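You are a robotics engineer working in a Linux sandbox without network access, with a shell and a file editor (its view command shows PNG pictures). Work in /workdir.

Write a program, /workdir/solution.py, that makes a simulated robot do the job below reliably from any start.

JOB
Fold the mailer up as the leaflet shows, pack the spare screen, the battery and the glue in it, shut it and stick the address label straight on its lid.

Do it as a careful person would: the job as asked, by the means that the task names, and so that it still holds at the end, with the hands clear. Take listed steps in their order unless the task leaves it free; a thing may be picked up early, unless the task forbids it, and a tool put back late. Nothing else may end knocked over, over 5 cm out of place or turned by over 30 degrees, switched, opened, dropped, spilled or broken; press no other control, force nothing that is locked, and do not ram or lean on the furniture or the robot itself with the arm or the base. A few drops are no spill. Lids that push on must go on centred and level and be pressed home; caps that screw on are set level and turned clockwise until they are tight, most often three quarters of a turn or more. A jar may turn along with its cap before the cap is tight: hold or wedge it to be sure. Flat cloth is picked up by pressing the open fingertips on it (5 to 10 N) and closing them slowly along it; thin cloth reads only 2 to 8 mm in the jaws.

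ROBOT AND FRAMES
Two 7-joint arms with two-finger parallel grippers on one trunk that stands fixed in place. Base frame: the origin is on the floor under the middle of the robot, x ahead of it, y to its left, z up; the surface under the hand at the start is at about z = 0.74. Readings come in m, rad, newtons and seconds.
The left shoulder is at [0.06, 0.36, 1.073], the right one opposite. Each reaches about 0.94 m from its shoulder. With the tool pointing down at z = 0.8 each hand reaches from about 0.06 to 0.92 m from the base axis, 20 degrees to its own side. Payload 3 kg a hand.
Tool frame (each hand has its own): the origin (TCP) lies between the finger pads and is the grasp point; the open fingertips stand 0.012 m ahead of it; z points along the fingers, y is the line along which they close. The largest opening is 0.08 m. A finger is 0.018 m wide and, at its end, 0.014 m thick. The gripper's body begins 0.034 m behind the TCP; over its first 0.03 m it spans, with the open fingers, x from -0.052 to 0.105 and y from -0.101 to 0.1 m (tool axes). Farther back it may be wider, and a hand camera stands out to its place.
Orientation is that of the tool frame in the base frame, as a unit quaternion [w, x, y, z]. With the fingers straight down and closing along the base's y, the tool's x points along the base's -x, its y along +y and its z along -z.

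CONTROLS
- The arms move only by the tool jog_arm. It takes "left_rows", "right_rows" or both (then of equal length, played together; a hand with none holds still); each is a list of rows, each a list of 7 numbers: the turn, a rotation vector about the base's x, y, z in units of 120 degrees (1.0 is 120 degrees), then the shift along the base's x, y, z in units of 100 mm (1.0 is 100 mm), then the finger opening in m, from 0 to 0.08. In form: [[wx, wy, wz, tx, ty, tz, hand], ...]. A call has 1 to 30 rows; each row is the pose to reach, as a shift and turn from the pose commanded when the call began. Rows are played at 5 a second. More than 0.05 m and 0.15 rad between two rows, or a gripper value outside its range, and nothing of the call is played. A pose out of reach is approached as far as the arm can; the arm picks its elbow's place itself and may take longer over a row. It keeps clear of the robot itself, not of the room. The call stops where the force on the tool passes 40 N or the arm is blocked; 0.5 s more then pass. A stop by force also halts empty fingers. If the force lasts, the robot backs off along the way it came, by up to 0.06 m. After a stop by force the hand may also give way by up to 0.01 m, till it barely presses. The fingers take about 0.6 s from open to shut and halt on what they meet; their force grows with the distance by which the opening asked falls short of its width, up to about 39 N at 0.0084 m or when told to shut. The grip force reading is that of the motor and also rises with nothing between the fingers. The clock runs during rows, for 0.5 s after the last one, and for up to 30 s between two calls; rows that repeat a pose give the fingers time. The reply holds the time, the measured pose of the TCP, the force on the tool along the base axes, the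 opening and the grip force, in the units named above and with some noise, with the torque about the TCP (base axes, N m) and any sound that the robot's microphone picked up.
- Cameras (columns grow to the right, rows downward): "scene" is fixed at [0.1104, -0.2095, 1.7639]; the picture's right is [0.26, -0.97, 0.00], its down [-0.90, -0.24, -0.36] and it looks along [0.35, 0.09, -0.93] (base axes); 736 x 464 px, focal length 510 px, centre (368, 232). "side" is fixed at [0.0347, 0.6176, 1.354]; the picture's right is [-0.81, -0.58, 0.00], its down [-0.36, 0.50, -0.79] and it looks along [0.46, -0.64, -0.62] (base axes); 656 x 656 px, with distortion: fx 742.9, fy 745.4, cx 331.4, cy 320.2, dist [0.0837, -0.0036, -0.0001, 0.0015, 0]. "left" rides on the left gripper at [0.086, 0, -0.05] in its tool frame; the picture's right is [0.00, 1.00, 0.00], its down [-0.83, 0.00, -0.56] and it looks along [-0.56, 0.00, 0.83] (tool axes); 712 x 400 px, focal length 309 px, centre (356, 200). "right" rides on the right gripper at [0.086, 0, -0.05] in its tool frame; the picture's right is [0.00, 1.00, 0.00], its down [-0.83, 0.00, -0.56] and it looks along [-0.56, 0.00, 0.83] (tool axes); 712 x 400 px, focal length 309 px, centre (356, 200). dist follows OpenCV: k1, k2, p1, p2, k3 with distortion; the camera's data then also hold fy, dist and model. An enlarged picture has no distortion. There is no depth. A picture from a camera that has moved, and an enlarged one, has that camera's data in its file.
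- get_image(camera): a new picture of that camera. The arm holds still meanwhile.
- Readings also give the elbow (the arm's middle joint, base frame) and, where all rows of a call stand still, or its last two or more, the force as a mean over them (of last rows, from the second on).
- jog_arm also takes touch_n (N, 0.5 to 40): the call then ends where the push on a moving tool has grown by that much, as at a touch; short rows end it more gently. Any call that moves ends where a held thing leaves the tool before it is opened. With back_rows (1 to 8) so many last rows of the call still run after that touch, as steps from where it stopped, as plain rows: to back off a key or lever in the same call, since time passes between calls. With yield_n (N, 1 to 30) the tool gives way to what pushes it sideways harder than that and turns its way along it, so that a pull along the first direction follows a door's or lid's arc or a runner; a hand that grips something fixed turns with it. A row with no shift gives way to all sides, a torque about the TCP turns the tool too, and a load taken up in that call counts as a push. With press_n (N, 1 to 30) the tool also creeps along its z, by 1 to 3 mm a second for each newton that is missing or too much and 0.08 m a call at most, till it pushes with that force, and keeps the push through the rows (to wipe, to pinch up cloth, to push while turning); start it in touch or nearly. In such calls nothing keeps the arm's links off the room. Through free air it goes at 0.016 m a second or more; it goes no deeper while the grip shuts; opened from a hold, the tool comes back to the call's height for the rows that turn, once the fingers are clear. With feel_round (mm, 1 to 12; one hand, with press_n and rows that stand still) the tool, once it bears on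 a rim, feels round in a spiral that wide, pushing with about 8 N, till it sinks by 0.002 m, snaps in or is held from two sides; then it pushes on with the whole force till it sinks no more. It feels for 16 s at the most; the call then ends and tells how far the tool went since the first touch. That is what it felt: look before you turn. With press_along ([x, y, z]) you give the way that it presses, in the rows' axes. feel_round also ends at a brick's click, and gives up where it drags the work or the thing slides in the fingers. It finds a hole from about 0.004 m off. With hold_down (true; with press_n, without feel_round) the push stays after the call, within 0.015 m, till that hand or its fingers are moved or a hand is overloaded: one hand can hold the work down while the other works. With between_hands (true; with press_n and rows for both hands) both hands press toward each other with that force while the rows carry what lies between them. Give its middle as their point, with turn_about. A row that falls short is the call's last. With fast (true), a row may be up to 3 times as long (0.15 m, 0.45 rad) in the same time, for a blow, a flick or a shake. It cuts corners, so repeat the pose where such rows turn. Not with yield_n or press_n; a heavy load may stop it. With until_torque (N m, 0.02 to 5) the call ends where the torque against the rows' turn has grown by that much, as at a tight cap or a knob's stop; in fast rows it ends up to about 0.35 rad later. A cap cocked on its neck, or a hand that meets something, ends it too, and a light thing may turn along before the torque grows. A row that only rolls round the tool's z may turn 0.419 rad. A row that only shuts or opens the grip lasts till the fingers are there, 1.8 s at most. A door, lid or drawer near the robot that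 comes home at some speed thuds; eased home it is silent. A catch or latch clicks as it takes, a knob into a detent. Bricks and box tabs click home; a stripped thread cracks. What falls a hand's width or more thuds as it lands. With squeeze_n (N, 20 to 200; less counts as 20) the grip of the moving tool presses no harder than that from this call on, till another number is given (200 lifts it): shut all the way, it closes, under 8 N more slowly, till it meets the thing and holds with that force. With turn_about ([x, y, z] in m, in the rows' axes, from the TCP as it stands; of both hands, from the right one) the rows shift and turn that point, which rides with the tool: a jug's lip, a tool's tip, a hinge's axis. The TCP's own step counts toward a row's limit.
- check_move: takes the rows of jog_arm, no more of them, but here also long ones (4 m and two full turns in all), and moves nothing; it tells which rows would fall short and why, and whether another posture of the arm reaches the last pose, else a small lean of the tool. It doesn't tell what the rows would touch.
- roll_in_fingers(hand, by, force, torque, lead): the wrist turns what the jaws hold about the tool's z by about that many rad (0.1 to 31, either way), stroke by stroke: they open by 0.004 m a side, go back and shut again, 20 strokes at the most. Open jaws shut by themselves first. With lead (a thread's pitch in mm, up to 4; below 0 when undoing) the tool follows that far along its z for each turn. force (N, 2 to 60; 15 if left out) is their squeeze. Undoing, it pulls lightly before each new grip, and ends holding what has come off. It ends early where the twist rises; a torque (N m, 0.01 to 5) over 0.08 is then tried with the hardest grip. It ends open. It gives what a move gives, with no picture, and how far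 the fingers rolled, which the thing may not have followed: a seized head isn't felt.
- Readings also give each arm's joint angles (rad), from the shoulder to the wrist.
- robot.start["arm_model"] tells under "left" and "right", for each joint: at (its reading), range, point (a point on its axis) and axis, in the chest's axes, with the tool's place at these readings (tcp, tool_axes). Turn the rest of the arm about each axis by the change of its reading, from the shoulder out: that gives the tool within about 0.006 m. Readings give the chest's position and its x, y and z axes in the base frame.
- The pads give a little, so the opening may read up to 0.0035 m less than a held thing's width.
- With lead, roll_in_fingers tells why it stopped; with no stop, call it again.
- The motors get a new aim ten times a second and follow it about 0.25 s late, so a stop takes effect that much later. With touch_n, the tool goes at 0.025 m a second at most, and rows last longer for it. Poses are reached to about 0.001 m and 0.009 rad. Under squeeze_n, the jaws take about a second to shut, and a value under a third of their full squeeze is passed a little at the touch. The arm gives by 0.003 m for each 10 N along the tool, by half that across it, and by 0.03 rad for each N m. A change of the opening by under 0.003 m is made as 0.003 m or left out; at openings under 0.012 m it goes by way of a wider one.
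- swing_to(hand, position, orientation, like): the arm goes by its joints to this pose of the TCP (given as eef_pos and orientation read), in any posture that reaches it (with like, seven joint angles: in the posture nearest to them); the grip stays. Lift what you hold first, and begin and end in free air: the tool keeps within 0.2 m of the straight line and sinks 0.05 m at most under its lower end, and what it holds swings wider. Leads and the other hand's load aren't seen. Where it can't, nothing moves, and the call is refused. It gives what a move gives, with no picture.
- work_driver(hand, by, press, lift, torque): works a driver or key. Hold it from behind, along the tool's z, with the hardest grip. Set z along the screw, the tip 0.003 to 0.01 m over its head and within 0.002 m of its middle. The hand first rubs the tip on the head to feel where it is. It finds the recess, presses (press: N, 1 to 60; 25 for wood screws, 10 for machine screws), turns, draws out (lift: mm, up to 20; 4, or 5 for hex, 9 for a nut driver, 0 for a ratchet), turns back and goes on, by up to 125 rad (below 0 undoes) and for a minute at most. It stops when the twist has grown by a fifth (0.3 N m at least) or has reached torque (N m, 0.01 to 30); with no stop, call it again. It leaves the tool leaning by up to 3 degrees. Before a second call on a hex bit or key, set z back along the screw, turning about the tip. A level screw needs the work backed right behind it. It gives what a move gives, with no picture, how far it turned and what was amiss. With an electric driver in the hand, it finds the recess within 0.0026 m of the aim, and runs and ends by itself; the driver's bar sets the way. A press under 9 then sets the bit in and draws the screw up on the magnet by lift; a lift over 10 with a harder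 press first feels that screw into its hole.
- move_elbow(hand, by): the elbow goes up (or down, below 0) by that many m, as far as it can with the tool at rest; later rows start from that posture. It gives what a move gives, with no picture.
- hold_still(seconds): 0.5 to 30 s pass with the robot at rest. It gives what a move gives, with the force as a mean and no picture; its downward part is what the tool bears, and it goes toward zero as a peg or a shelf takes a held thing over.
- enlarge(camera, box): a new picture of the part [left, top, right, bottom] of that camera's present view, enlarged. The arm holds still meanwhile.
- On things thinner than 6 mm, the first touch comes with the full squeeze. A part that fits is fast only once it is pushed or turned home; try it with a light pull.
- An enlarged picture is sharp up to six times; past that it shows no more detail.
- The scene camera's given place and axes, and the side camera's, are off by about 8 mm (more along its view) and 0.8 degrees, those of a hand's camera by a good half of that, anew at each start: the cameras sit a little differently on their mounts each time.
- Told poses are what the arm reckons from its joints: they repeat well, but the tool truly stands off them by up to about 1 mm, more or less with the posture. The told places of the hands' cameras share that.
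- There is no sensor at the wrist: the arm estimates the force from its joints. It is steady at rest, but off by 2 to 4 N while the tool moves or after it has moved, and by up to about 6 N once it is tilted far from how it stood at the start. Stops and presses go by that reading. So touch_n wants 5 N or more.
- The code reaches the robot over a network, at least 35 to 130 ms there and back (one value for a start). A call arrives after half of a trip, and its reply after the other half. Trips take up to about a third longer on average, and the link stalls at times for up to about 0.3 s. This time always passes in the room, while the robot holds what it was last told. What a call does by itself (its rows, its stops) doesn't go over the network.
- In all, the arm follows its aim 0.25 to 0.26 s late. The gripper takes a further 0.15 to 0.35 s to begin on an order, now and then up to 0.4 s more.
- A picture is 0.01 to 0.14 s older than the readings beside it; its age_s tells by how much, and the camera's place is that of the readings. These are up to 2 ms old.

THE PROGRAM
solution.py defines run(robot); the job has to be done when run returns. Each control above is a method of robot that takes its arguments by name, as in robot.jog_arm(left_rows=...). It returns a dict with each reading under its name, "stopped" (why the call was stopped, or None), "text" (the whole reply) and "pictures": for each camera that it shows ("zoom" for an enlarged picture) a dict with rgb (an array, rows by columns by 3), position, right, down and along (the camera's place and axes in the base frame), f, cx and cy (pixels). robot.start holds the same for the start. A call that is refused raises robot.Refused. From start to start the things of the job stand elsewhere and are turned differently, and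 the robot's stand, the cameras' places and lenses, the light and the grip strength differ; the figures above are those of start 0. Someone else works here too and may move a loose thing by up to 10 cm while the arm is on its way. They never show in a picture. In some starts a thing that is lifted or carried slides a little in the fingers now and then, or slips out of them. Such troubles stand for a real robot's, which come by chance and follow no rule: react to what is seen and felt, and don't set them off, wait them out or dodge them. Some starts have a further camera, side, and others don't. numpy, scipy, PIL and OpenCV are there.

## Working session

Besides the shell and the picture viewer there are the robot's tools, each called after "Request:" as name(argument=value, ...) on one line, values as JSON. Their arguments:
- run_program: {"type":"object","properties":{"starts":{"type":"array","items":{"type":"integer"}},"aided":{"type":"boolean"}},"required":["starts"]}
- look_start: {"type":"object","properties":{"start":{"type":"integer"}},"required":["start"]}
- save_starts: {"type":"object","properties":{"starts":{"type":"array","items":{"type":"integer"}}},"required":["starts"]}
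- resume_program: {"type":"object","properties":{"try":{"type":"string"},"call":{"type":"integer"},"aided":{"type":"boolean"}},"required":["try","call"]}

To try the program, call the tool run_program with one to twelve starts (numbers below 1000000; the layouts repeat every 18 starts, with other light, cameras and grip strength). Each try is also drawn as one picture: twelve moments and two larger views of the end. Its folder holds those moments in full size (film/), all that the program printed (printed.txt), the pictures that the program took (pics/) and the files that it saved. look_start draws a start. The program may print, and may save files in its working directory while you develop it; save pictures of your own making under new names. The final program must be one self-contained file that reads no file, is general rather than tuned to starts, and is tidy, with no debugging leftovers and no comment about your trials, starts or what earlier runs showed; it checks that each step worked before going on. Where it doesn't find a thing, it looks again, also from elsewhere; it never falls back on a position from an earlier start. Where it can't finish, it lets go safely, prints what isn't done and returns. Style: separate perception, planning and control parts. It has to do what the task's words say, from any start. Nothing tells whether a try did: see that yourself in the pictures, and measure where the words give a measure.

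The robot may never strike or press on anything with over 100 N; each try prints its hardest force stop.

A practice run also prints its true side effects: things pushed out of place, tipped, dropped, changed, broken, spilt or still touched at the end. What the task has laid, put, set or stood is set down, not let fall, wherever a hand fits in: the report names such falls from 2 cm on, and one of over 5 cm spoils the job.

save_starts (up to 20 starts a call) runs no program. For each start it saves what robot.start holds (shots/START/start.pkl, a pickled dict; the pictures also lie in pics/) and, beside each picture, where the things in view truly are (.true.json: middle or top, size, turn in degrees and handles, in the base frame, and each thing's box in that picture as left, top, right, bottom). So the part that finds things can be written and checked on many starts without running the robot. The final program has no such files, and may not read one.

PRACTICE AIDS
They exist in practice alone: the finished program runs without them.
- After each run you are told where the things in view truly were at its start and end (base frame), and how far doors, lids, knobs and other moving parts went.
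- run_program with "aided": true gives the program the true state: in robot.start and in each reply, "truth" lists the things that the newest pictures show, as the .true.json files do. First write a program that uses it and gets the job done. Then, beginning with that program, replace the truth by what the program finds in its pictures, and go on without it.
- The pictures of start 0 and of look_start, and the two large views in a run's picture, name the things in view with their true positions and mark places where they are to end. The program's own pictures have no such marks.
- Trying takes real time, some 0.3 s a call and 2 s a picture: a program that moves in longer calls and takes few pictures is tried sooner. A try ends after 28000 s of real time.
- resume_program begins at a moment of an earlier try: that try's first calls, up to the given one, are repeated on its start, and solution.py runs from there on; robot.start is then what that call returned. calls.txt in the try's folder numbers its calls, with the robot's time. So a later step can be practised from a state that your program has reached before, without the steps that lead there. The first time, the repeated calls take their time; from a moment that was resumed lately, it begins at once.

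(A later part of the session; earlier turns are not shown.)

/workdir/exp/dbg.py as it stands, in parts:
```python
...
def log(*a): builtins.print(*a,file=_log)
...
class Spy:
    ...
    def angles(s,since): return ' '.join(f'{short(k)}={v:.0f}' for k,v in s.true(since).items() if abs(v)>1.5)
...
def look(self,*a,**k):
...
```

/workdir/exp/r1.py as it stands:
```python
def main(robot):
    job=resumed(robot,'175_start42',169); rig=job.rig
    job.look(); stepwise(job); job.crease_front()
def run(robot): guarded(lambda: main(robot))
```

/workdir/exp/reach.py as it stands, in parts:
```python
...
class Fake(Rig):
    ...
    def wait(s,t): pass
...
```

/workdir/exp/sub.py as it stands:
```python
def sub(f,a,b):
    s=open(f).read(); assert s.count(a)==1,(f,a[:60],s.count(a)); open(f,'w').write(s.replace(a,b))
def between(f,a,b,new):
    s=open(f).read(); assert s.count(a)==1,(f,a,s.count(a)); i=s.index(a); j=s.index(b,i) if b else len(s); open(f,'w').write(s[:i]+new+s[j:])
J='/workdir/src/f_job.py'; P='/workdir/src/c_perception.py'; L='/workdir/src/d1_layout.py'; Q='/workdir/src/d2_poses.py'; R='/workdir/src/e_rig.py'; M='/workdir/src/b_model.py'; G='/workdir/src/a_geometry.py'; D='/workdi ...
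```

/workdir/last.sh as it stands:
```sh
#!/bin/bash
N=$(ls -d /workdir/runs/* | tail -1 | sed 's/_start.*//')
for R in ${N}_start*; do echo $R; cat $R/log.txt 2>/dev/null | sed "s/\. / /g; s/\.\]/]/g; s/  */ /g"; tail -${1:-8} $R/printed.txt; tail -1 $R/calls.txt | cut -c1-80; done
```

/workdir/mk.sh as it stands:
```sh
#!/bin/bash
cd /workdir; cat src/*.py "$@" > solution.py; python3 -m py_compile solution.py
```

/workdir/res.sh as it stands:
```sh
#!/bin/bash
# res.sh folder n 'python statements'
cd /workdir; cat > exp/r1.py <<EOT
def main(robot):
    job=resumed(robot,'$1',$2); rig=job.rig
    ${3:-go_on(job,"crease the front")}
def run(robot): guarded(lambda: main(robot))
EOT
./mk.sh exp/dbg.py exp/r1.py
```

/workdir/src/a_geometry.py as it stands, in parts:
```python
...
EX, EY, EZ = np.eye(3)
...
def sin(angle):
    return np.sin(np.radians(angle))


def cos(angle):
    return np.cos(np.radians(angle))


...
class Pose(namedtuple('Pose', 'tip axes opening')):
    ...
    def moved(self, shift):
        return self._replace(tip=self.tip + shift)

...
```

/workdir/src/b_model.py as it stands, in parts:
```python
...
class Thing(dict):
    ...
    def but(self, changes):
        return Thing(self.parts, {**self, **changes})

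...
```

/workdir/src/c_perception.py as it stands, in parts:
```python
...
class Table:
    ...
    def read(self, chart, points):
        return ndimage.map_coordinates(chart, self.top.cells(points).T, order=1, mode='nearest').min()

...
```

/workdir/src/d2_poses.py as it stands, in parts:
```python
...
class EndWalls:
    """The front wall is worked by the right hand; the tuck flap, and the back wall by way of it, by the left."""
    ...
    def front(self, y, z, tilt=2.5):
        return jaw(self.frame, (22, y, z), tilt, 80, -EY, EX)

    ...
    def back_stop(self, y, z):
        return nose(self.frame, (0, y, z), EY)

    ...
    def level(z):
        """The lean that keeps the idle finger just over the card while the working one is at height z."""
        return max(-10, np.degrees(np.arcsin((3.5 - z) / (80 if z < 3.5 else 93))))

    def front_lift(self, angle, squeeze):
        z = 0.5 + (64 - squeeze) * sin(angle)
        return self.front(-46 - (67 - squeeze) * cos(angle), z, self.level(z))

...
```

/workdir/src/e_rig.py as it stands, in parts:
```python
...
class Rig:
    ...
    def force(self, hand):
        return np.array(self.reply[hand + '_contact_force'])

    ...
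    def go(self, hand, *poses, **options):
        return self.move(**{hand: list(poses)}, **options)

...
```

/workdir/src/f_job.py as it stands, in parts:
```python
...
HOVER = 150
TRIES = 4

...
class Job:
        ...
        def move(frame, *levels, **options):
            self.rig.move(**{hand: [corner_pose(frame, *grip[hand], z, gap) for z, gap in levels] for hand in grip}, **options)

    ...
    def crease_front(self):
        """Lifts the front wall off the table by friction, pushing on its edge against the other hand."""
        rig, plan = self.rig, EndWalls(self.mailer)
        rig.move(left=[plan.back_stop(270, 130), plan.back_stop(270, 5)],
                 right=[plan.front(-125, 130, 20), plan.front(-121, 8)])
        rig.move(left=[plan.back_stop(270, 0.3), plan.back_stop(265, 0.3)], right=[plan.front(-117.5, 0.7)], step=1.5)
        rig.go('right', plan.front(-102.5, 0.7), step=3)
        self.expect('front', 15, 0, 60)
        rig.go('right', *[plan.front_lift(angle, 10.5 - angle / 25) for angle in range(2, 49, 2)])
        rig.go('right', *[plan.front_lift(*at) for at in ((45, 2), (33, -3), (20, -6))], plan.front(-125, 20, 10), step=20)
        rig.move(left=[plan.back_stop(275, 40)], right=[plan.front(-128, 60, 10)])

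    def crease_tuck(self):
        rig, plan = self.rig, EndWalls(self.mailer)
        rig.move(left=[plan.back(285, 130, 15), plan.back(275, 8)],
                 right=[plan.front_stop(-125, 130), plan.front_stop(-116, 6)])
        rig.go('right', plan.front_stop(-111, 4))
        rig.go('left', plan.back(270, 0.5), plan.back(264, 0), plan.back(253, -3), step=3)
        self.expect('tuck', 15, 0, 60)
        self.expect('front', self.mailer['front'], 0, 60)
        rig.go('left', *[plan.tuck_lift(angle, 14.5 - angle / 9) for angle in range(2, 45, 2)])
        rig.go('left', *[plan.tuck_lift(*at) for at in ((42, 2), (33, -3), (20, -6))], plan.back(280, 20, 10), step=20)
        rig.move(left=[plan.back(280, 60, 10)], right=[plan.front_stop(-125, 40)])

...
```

Request:
resume_program(try="175_start42", call=169, aided=true)

```text
start 42: the program ran to its end; ended at 311 s after 45 calls; force stops 0; side effects: none; picture: runs/176_start42/film.png
truly, at the start (base frame, m): mailer middle [0.531, -0.107, 0.741], turned -126.0 degrees; spare screen middle [0.491, 0.115, 0.748], turned -160.0 degrees; mailer inside top [0.534, -0.109, 0.743], turned -126.0 degrees; battery middle [0.585, 0.305, 0.748], turned 9.0 degrees; glue middle [0.658, 0.201, 0.749], turned 57.0 degrees; address label middle [0.657, -0.429, 0.815], turned -108.0 degrees; mailer left inner wall middle [0.644, 0.047, 0.741], turned to -0.0 degrees (shut 90.0, open 0.0); mailer left front ear middle [0.529, 0.026, 0.741], turned to -0.0 degrees (shut 90.0, open 0.0); mailer right lid wing middle [0.6, -0.283, 0.741], turned to 0.0 degrees (shut 90.0, open 0.0); mailer left wall top middle [0.624, 0.019, 0.741], turned to -0.0 degrees (shut 90.0, open 0.0); label feeder middle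 [0.696, -0.442, 0.777], turned -108.0 degrees; mailer lid middle [0.66, -0.203, 0.741], turned to -0.0 degrees (shut 90.0, open 0.0); mailer tuck flap middle [0.722, -0.248, 0.741], turned to -0.0 degrees (shut 90.0, open 0.0); mailer right back ear middle [0.532, -0.24, 0.741], turned to 0.0 degrees (shut 90.0, open 0.0); mailer left outer wall middle [0.602, -0.01, 0.741], turned to -0.0 degrees (shut 90.0, open 0.0); mailer back wall middle [0.596, -0.155, 0.741], turned to -0.0 degrees (shut 90.0, open 0.0)
truly, at the end (base frame, m): mailer middle [0.589, -0.104, 0.742], turned 0.0 degrees; spare screen middle [0.483, 0.519, 0.748], turned 0.0 degrees; mailer inside top [0.589, -0.1, 0.743], turned 0.0 degrees; battery middle [0.602, 0.4, 0.748], turned 0.0 degrees; glue middle [0.743, 0.5, 0.749], turned 180.0 degrees; address label middle [0.657, -0.429, 0.815], turned -108.0 degrees; mailer tuck flap middle [0.589, 0.134, 0.742], turned to -0.0 degrees (shut 90.0, open 0.0); mailer front wall middle [0.588, -0.185, 0.742], turned to -0.8 degrees (shut 90.0, open 0.0); mailer left front ear middle [0.482, -0.183, 0.742], turned to 0.0 degrees (shut 90.0, open 0.0); mailer lid middle [0.589, 0.058, 0.742], turned to 0.1 degrees (shut 90.0, open 0.0); mailer right front ear middle [0.695, -0.184, 0.742], turned to 0.0 degrees (shut 90.0, open 0.0); mailer left outer wall middle [0.468, -0.103, 0.742], turned to -0.1 degrees (shut 90.0, open 0.0); mailer right lid wing middle [0.69, 0.057, 0.742], turned to 0.0 degrees (shut 90.0, open 0.0); mailer left lid wing middle [0.488, 0.058, 0.742], turned to 0.1 degrees (shut 90.0, open 0.0); mailer left wall top middle [0.432, -0.103, 0.742], turned to 0.1 degrees (shut 90.0, open 0.0); mailer right outer wall middle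 [0.71, -0.104, 0.742], turned to -0.1 degrees (shut 90.0, open 0.0)
truly, parts that move: mailer left inner wall turns from 90 (shut) to 0 (open) degrees: -0 at the start, -0 to -0 on the way, -0 at the end; mailer left front ear turns from 90 (shut) to 0 (open) degrees: -0 at the start, -0 to 0.5 on the way, 0 at the end; mailer right lid wing turns from 90 (shut) to 0 (open) degrees: 0 at the start, 0 to 0 on the way, 0 at the end; mailer left wall top turns from 90 (shut) to 0 (open) degrees: -0 at the start, -0 to 0.1 on the way, 0.1 at the end; mailer lid turns from 90 (shut) to 0 (open) degrees: -0 at the start, -0 to 0.1 on the way, 0.1 at the end; mailer tuck flap turns from 90 (shut) to 0 (open) degrees: -0 at the start, -0 to -0 on the way, -0 at the end; mailer right back ear turns from 90 (shut) to 0 (open) degrees: 0 at the start, 0 to 0.8 on the way, 0 at the end; mailer left outer wall turns from 90 (shut) to 0 (open) degrees: -0 at the start, -0.1 to 0.1 on the way, -0.1 at the end
```

```bash
cd /workdir && ./last.sh 1 | cut -c1-150
```

```text
/workdir/runs/176_start42
#180 look 590,-100,-0 s0.96 err 1,-0,-0 |F2
#180 crease_front
#181 l[ -0 278 130] r[-22 -87 144] F~-34 box[-1 0 2]y0t0 
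#182 l[ -0 278 5] r[-22 -81 10] F~-34 box[-1 0 2]y0t0 
#183 l[ -0 278 0] r[-22 -78 2] F~-34 box[-1 0 2]y0t0 
#184 l[ 0 274 0] r[-22 -78 2] F~-36 box[-1 -3 1]y0t0 
#185 r[-22 -63 2] F~-34 le[1 7 0]F[ 1 13 3]o59.8g0 re[ 1 -6 -0]F[ -1 -15 1]o80.0g2 box[0 4 2]y0t0 
#186 r[-22 -63 3] F~-33 le[1 7 0]F[ 2 12 2]o59.8g0 re[ 1 -6 0]F[ -1 -13 0]o80.0g1 box[0 4 2]y0t0 
#187 r[-22 -63 4] F~-33 le[1 7 0]F[ 2 12 2]o59.8g0 re[ 1 -6 -0]F[ -1 -13 -0]o80.0g2 box[-1 4 2]y0t0 F=2 
#188 r[-22 -62 5] F~-31 le[1 7 0]F[ 0 13 3]o59.8g0 re[-0 -6 -0]F[ -1 -13 1]o80.0g2 box[-1 4 2]y0t0 F=4 
#189 r[-22 -62 6] F~-27 le[1 7 0]F[ 1 13 2]o59.8g0 re[ 0 -6 0]F[ -1 -15 1]o80.0g1 box[-1 5 2]y0t1 F=5 
#190 r[-22 -62 7] F~-27 le[1 7 0]F[ 1 14 3]o59.8g0 re[ 1 -6 0]F[ -2 -12 2]o80.0g2 box[-1 4 2]y0t1 F=7 
#191 r[-22 -62 8] F~-25 le[1 7 0]F[ 1 12 1]o59.8g0 re[ 1 -6 0]F[ -1 -14 3]o80.0g2 box[-1 4 2]y0t1 F=8 
#192 r[-22 -62 9] F~-23 le[1 7 0]F[ 1 13 2]o59.8g0 re[ 0 -6 0]F[ -2 -15 3]o80.0g1 box[-1 5 2]y0t1 F=10 
#193 r[-22 -61 10] F~-22 le[1 7 0]F[ 1 13 2]o59.8g0 re[ 1 -6 0]F[ -1 -13 3]o80.0g2 box[0 5 2]y0t1 F=11 
#194 r[-22 -61 11] F~-19 le[1 7 0]F[ 1 13 1]o59.8g0 re[ 0 -6 0]F[ -1 -14 1]o80.0g2 box[-1 4 2]y0t1 F=13 
#195 r[-22 -60 12] F~-16 le[1 7 0]F[ 1 14 2]o59.8g0 re[ 0 -6 1]F[ -1 -14 3]o80.0g2 box[-1 5 3]y0t1 F=14 
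#196 r[-22 -60 14] F~-34 box[-1 -4 2]y0t0 
#197 r[-22 -59 16] F~-34 box[-1 -4 2]y0t0 
#198 r[-22 -58 17] F~-34 box[-1 -4 2]y0t0 
#199 r[-22 -57 19] F~-34 box[-1 -4 2]y0t0 
#200 r[-22 -57 21] F~-34 box[-1 -4 2]y0t0 
#201 r[-22 -56 23] F~-34 box[-1 -4 2]y0t0 
#202 r[-22 -55 24] F~-34 box[-1 -4 2]y0t0 
#203 r[-22 -53 26] F~-34 box[-1 -4 2]y0t0 
#204 r[-22 -52 27] F~-34 box[-1 -4 2]y0t0 
#205 r[-22 -51 29] F~-34 box[-1 -4 2]y0t0 
#206 r[-22 -50 30] F~-34 box[-1 -4 2]y0t0 
#207 r[-22 -49 32] F~-34 box[-1 -4 2]y0t0 
#208 r[-22 -47 33] F~-34 box[-1 -4 2]y0t0 
#209 r[-22 -46 35] F~-34 box[-1 -4 2]y0t0 
#210 r[-22 -53 37] F~-34 box[-1 -4 2]y0t0 
#211 r[-22 -65 30] F~-34 box[-1 -4 2]y0t0 
#212 r[-22 -75 17] F~-34 box[-1 -4 2]y0t0 
#213 r[-22 -86 27] F~-34 box[-1 -4 2]y0t0 
#214 l[ 0 283 40] r[-22 -89 67] F~-34 box[-1 -4 2]y0t0 
214 311.2 s jog_arm
```

```bash
cd /workdir && cat > exp/lift.py <<'E'
def truepose(job):
    job.rig.wait(0.5); t=job.rig.robot.T['mailer']; job.mailer=job.mailer.but(dict(x=t['centre'][0]*1000,y=t['centre'][1]*1000,yaw=t['yaw']))
def lift_try(job,dz,dth,sq,tilt=None,top=24,hold=0):
    truepose(job); rig,plan=job.rig,EndWalls(job.mailer); spy=rig.robot
    up=lambda p: p.moved(dz*EZ)
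    rig.move(left=[plan.back_stop(272, 5)],right=[plan.front(-121, 8)])
    rig.move(left=[plan.back_stop(270, 0.3), plan.back_stop(265, 0.3)], right=[up(plan.front(-117.5, 0.7))], step=1.5)
    rig.go('right', up(plan.front(-113+sq*-1+2*sq, 0.7)), step=3); f0=rig.force('right')
    def lift(a):
        s=sq-a/25; z=0.5+(64-s)*sin(a); return up(plan.front(-46-(67-s)*cos(a),z,plan.level(z+hold) if tilt is None else max(tilt,plan.level(z))))
    rig.go('right', *[lift(a) for a in np.arange(dth,top+1,dth)])
    log(f'dz{dz} dth{dth} sq{sq} tilt{tilt} hold{hold}',f0,rig.force('right'),spy.angles(spy.n),spy.T['mailer']['tilt'])
    rig.go('right', plan.front_lift(top-3,-2), plan.front(-125, 20, 10), step=20); rig.go('left',plan.back_stop(275,8))
def lift_tests(job,V):
    job.look(); plan=EndWalls(job.mailer); job.rig.move(left=[plan.back_stop(270, 130)],right=[plan.front(-125, 130, 20)])
    for v in V: lift_try(job,*v)
E
cat > res2.sh <<'E'
#!/bin/bash
cd /workdir; X=$1; shift; ./res.sh "$@"; ./mk.sh exp/dbg.py $X exp/r1.py
E
chmod +x res2.sh; ./res2.sh exp/lift.py 175_start42 169 'lift_tests(job,[(dz,*v) for v in ((2,10.5),(4,10.5),(8,10.5),(2,14),(2,10.5,-4),(2,10.5,2)) for dz in (1.2,0.6,0,-1.5)])'
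```

```text
(no output)
```

Request:
resume_program(try="175_start42", call=169, aided=true)

```text
start 42: the program ran to its end; ended at 537 s after 180 calls; force stops 0; side effects: none; picture: runs/177_start42/film.png
truly, at the start (base frame, m): mailer middle [0.531, -0.107, 0.741], turned -126.0 degrees; spare screen middle [0.491, 0.115, 0.748], turned -160.0 degrees; mailer inside top [0.534, -0.109, 0.743], turned -126.0 degrees; battery middle [0.585, 0.305, 0.748], turned 9.0 degrees; glue middle [0.658, 0.201, 0.749], turned 57.0 degrees; address label middle [0.657, -0.429, 0.815], turned -108.0 degrees; mailer left inner wall middle [0.644, 0.047, 0.741], turned to -0.0 degrees (shut 90.0, open 0.0); mailer left front ear middle [0.529, 0.026, 0.741], turned to -0.0 degrees (shut 90.0, open 0.0); mailer right lid wing middle [0.6, -0.283, 0.741], turned to 0.0 degrees (shut 90.0, open 0.0); mailer left wall top middle [0.624, 0.019, 0.741], turned to -0.0 degrees (shut 90.0, open 0.0); label feeder middle [0.696, -0.442, 0.777], turned -108.0 degrees; mailer lid middle [0.66, -0.203, 0.741], turned to -0.0 degrees (shut 90.0, open 0.0); mailer tuck flap middle [0.722, -0.248, 0.741], turned to -0.0 degrees (shut 90.0, open 0.0); mailer right back ear middle [0.532, -0.24, 0.741], turned to 0.0 degrees (shut 90.0, open 0.0); mailer left outer wall middle [0.602, -0.01, 0.741], turned to -0.0 degrees (shut 90.0, open 0.0); mailer back wall middle [0.596, -0.155, 0.741], turned to -0.0 degrees (shut 90.0, open 0.0)
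truly, at the end (base frame, m): mailer middle [0.585, -0.182, 0.742], turned 0.0 degrees; spare screen middle [0.483, 0.519, 0.748], turned 0.0 degrees; mailer inside top [0.585, -0.178, 0.743], turned 0.0 degrees; battery middle [0.602, 0.4, 0.748], turned 0.0 degrees; glue middle [0.743, 0.5, 0.749], turned 180.0 degrees; address label middle [0.657, -0.429, 0.815], turned -108.0 degrees; mailer front wall middle [0.585, -0.263, 0.747], turned to 10.2 degrees (shut 90.0, open 0.0); mailer tuck flap middle [0.586, 0.056, 0.742], turned to 0.0 degrees (shut 90.0, open 0.0); mailer left front ear middle [0.478, -0.261, 0.747], turned to 0.0 degrees (shut 90.0, open 0.0); mailer lid middle [0.585, -0.021, 0.742], turned to -0.2 degrees (shut 90.0, open 0.0); mailer right front ear middle [0.691, -0.262, 0.747], turned to 0.0 degrees (shut 90.0, open 0.0); mailer left outer wall middle [0.464, -0.182, 0.742], turned to 0.0 degrees (shut 90.0, open 0.0); mailer left lid wing middle [0.485, -0.021, 0.742], turned to 0.1 degrees (shut 90.0, open 0.0); mailer right lid wing middle [0.686, -0.021, 0.742], turned to 0.1 degrees (shut 90.0, open 0.0); mailer left wall top middle [0.428, -0.182, 0.742], turned to 0.0 degrees (shut 90.0, open 0.0); mailer right outer wall middle [0.706, -0.182, 0.742], turned to -0.0 degrees (shut 90.0, open 0.0)
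truly, parts that move: mailer left inner wall turns from 90 (shut) to 0 (open) degrees: -0 at the start, -0 to -0 on the way, -0 at the end; mailer left front ear turns from 90 (shut) to 0 (open) degrees: -0 at the start, -0 to -0 on the way, 0 at the end; mailer right lid wing turns from 90 (shut) to 0 (open) degrees: 0 at the start, 0 to 0.1 on the way, 0.1 at the end; mailer left wall top turns from 90 (shut) to 0 (open) degrees: -0 at the start, -0 to 0.1 on the way, 0 at the end; mailer lid turns from 90 (shut) to 0 (open) degrees: -0 at the start, -0.2 to 0.3 on the way, -0.2 at the end; mailer tuck flap turns from 90 (shut) to 0 (open) degrees: -0 at the start, -0.1 to -0 on the way, 0 at the end; mailer right back ear turns from 90 (shut) to 0 (open) degrees: 0 at the start, 0 to 0 on the way, 0 at the end; mailer left outer wall turns from 90 (shut) to 0 (open) degrees: -0 at the start, -0 to 0.1 on the way, 0 at the end
```

```bash
cd /workdir && ./last.sh 1 | cut -c1-150
```

```text
/workdir/runs/177_start42
#180 look 590,-100,-0 s0.96 err 1,-0,-0 |F3
dz1.2 dth2 sq10.5 tiltNone hold0 [ -0 -13 1] [-2 -1 0] 0
dz0.6 dth2 sq10.5 tiltNone hold0 [ -1 -13 -1] [ -1 -15 1] F=13 B=3 3
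dz0 dth2 sq10.5 tiltNone hold0 [ -1 -16 2] [-2 -1 1] 0
dz-1.5 dth2 sq10.5 tiltNone hold0 [ -0 -13 3] [ -0 -15 4] F=15 1
dz1.2 dth4 sq10.5 tiltNone hold0 [ -1 -12 0] [ -0 -16 1] F=13 B=3 3
dz0.6 dth4 sq10.5 tiltNone hold0 [ -1 -14 1] [ -2 -16 2] F=14 B=3 3
dz0 dth4 sq10.5 tiltNone hold0 [ -2 -14 0] [ 0 -15 3] F=15 B=2 2
dz-1.5 dth4 sq10.5 tiltNone hold0 [ -1 -14 4] [ -1 -16 2] F=18 1
dz1.2 dth8 sq10.5 tiltNone hold0 [ -1 -13 3] [ -1 -14 3] F=15 B=4 4
dz0.6 dth8 sq10.5 tiltNone hold0 [ 0 -13 0] [ -2 -16 2] F=15 B=3 3
dz0 dth8 sq10.5 tiltNone hold0 [ -2 -12 1] [ 1 -15 2] F=16 B=2 3
dz-1.5 dth8 sq10.5 tiltNone hold0 [ -2 -15 1] [ -1 -15 1] F=18 2
dz1.2 dth2 sq14 tiltNone hold0 [ -0 -16 2] [ -0 -19 3] F=18 1
dz0.6 dth2 sq14 tiltNone hold0 [ -1 -18 1] [ 0 -17 1] F=20 1
dz0 dth2 sq14 tiltNone hold0 [ 1 -17 3] [ -3 -16 3] F=25 0
dz-1.5 dth2 sq14 tiltNone hold0 [ -0 -16 3] [ -2 -16 2] F=27 0
dz1.2 dth2 sq10.5 tilt-4 hold0 [ -1 -12 3] [ -3 -11 3] F=25 B=2 2
dz0.6 dth2 sq10.5 tilt-4 hold0 [ 2 -12 3] [ -1 -13 3] F=25 B=2 2
dz0 dth2 sq10.5 tilt-4 hold0 [ -1 -12 2] [ -2 -12 2] F=25 B=3 3
dz-1.5 dth2 sq10.5 tilt-4 hold0 [ -2 -13 3] [ -1 -10 2] F=26 B=2 2
dz1.2 dth2 sq10.5 tilt2 hold0 [ -0 -14 2] [ 1 -10 2] F=24 B=3 3
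dz0.6 dth2 sq10.5 tilt2 hold0 [ -0 -14 4] [ 0 -10 2] F=25 B=2 2
dz0 dth2 sq10.5 tilt2 hold0 [ -2 -11 2] [ -1 -11 0] F=24 B=2 2
dz-1.5 dth2 sq10.5 tilt2 hold0 [ -1 -11 2] [ -1 -10 2] F=24 B=2 2
349 536.5 s jog_arm
```

```bash
cd /workdir && cat > /tmp/e.py <<'E'
exec(open('/workdir/exp/sub.py').read())
sub(J,"right=[plan.front(-117.5, 0.7)], step=1.5)","right=[plan.front(-117.5, 0)], step=1.5)")
sub(J,"rig.go('right', plan.front(-102.5, 0.7), step=3)","rig.go('right', plan.front(-101, -0.3), step=3)")
sub(J,"plan.front_lift(angle, 10.5 - angle / 25) for angle in range(2, 49, 2)","plan.front_lift(angle, 12 - angle / 14) for angle in range(4, 49, 4)")
sub(Q,"""        z = 0.5 + (64 - squeeze) * sin(angle)
        return self.front(-46 - (67 - squeeze) * cos(angle), z, self.level(z))""","""        z = 0.5 + (64 - squeeze) * sin(angle)
        return self.front(-46 - (67 - squeeze) * cos(angle), z - 1, self.level(z))""")
sub(J,"for angle in range(2, 45, 2)])","for angle in range(4, 45, 4)])")
sub(J,"TRIES = 4","TRIES = 6")
E
python3 /tmp/e.py; ./res.sh 175_start42 169 'job.look(); traced(job); [job.achieve(s) for s in job.steps()[:2]]'
```

```text
(no output)
```

Request:
resume_program(try="175_start42", call=169, aided=true)

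```text
start 42: the program ran to its end; ended at 341 s after 43 calls; force stops 0; side effects: none; picture: runs/178_start42/film.png
truly, at the start (base frame, m): mailer middle [0.531, -0.107, 0.741], turned -126.0 degrees; spare screen middle [0.491, 0.115, 0.748], turned -160.0 degrees; mailer inside top [0.534, -0.109, 0.743], turned -126.0 degrees; battery middle [0.585, 0.305, 0.748], turned 9.0 degrees; glue middle [0.658, 0.201, 0.749], turned 57.0 degrees; address label middle [0.657, -0.429, 0.815], turned -108.0 degrees; mailer left inner wall middle [0.644, 0.047, 0.741], turned to -0.0 degrees (shut 90.0, open 0.0); mailer left front ear middle [0.529, 0.026, 0.741], turned to -0.0 degrees (shut 90.0, open 0.0); mailer right lid wing middle [0.6, -0.283, 0.741], turned to 0.0 degrees (shut 90.0, open 0.0); mailer left wall top middle [0.624, 0.019, 0.741], turned to -0.0 degrees (shut 90.0, open 0.0); label feeder middle [0.696, -0.442, 0.777], turned -108.0 degrees; mailer lid middle [0.66, -0.203, 0.741], turned to -0.0 degrees (shut 90.0, open 0.0); mailer tuck flap middle [0.722, -0.248, 0.741], turned to -0.0 degrees (shut 90.0, open 0.0); mailer right back ear middle [0.532, -0.24, 0.741], turned to 0.0 degrees (shut 90.0, open 0.0); mailer left outer wall middle [0.602, -0.01, 0.741], turned to -0.0 degrees (shut 90.0, open 0.0); mailer back wall middle [0.596, -0.155, 0.741], turned to -0.0 degrees (shut 90.0, open 0.0)
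truly, at the end (base frame, m): mailer middle [0.589, -0.102, 0.742], turned 0.0 degrees; spare screen middle [0.483, 0.519, 0.748], turned 0.0 degrees; mailer inside top [0.589, -0.098, 0.743], turned 0.0 degrees; battery middle [0.602, 0.4, 0.748], turned 0.0 degrees; glue middle [0.743, 0.5, 0.749], turned 180.0 degrees; address label middle [0.657, -0.429, 0.815], turned -108.0 degrees; mailer left front ear middle [0.483, -0.181, 0.75], turned to 0.0 degrees (shut 90.0, open 0.0); mailer front wall middle [0.589, -0.182, 0.75], turned to 15.1 degrees (shut 90.0, open 0.0); mailer left outer wall middle [0.468, -0.102, 0.742], turned to 0.0 degrees (shut 90.0, open 0.0); mailer left wall top middle [0.432, -0.101, 0.742], turned to 0.1 degrees (shut 90.0, open 0.0); mailer left inner wall middle [0.397, -0.101, 0.742], turned to -0.0 degrees (shut 90.0, open 0.0); mailer tuck flap middle [0.59, 0.135, 0.749], turned to 13.1 degrees (shut 90.0, open 0.0); mailer left lid wing middle [0.489, 0.059, 0.742], turned to 0.1 degrees (shut 90.0, open 0.0); mailer right front ear middle [0.695, -0.181, 0.75], turned to 0.0 degrees (shut 90.0, open 0.0); mailer left back ear middle [0.483, -0.022, 0.742], turned to 0.1 degrees (shut 90.0, open 0.0); mailer lid middle [0.59, 0.059, 0.742], turned to 0.3 degrees (shut 90.0, open 0.0)
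truly, parts that move: mailer left inner wall turns from 90 (shut) to 0 (open) degrees: -0 at the start, -0 to -0 on the way, -0 at the end; mailer left front ear turns from 90 (shut) to 0 (open) degrees: -0 at the start, -0 to -0 on the way, 0 at the end; mailer right lid wing turns from 90 (shut) to 0 (open) degrees: 0 at the start, 0 to 0 on the way, 0 at the end; mailer left wall top turns from 90 (shut) to 0 (open) degrees: -0 at the start, -0 to 0.1 on the way, 0.1 at the end; mailer lid turns from 90 (shut) to 0 (open) degrees: -0 at the start, -0 to 0.3 on the way, 0.3 at the end; mailer tuck flap turns from 90 (shut) to 0 (open) degrees: -0 at the start, -0 to 32.9 on the way, 13.1 at the end; mailer right back ear turns from 90 (shut) to 0 (open) degrees: 0 at the start, 0 to 0 on the way, 0 at the end; mailer left outer wall turns from 90 (shut) to 0 (open) degrees: -0 at the start, -0 to -0 on the way, 0 at the end
```

```bash
cd /workdir && ./last.sh 1 | cut -c1-170 | grep "look\|F\[\|crease"
```

```text
#180 look 590,-100,-0 s0.96 err 1,-0,-0 |F2
#180 crease_front
#183 r[-22 -61 1] le[1 7 0]F[ 2 14 2]o59.8g0 re[ 1 -7 -0]F[ -0 -16 1]o80.0g2 box[-1 5 2]y0t0 
#184 r[-22 -46 34] le[1 9 0]F[ 1 16 1]o59.8g0 re[ 1 -6 2]F[ -1 -13 7]o80.0g1 box[-1 6 1]y0t0 F=41 
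#196 look 589,-104,-0 s0.97 err 0,-0,-0 F=16(15) |F16
#196 crease_tuck
#199 l[ -0 213 -1] le[2 9 3]F[-1 19 10]o80.0g2 re[ 0 -5 1]F[ 1 -13 2]o59.8g0 box[ 1 -4 1]y0t0 F=16 
#200 l[ 0 204 24] le[1 9 1]F[-1 17 6]o80.0g1 re[ 1 -6 1]F[ -1 -16 3]o59.8g1 box[ 1 -6 2]y0t0 F=16 T=33 
#212 look 589,-102,-1 s0.97 err 0,0,-1 F=16(15) T=15(13) |F22
```

```bash
cd /workdir && ./mk.sh exp/dbg.py
```

```text
(no output)
```

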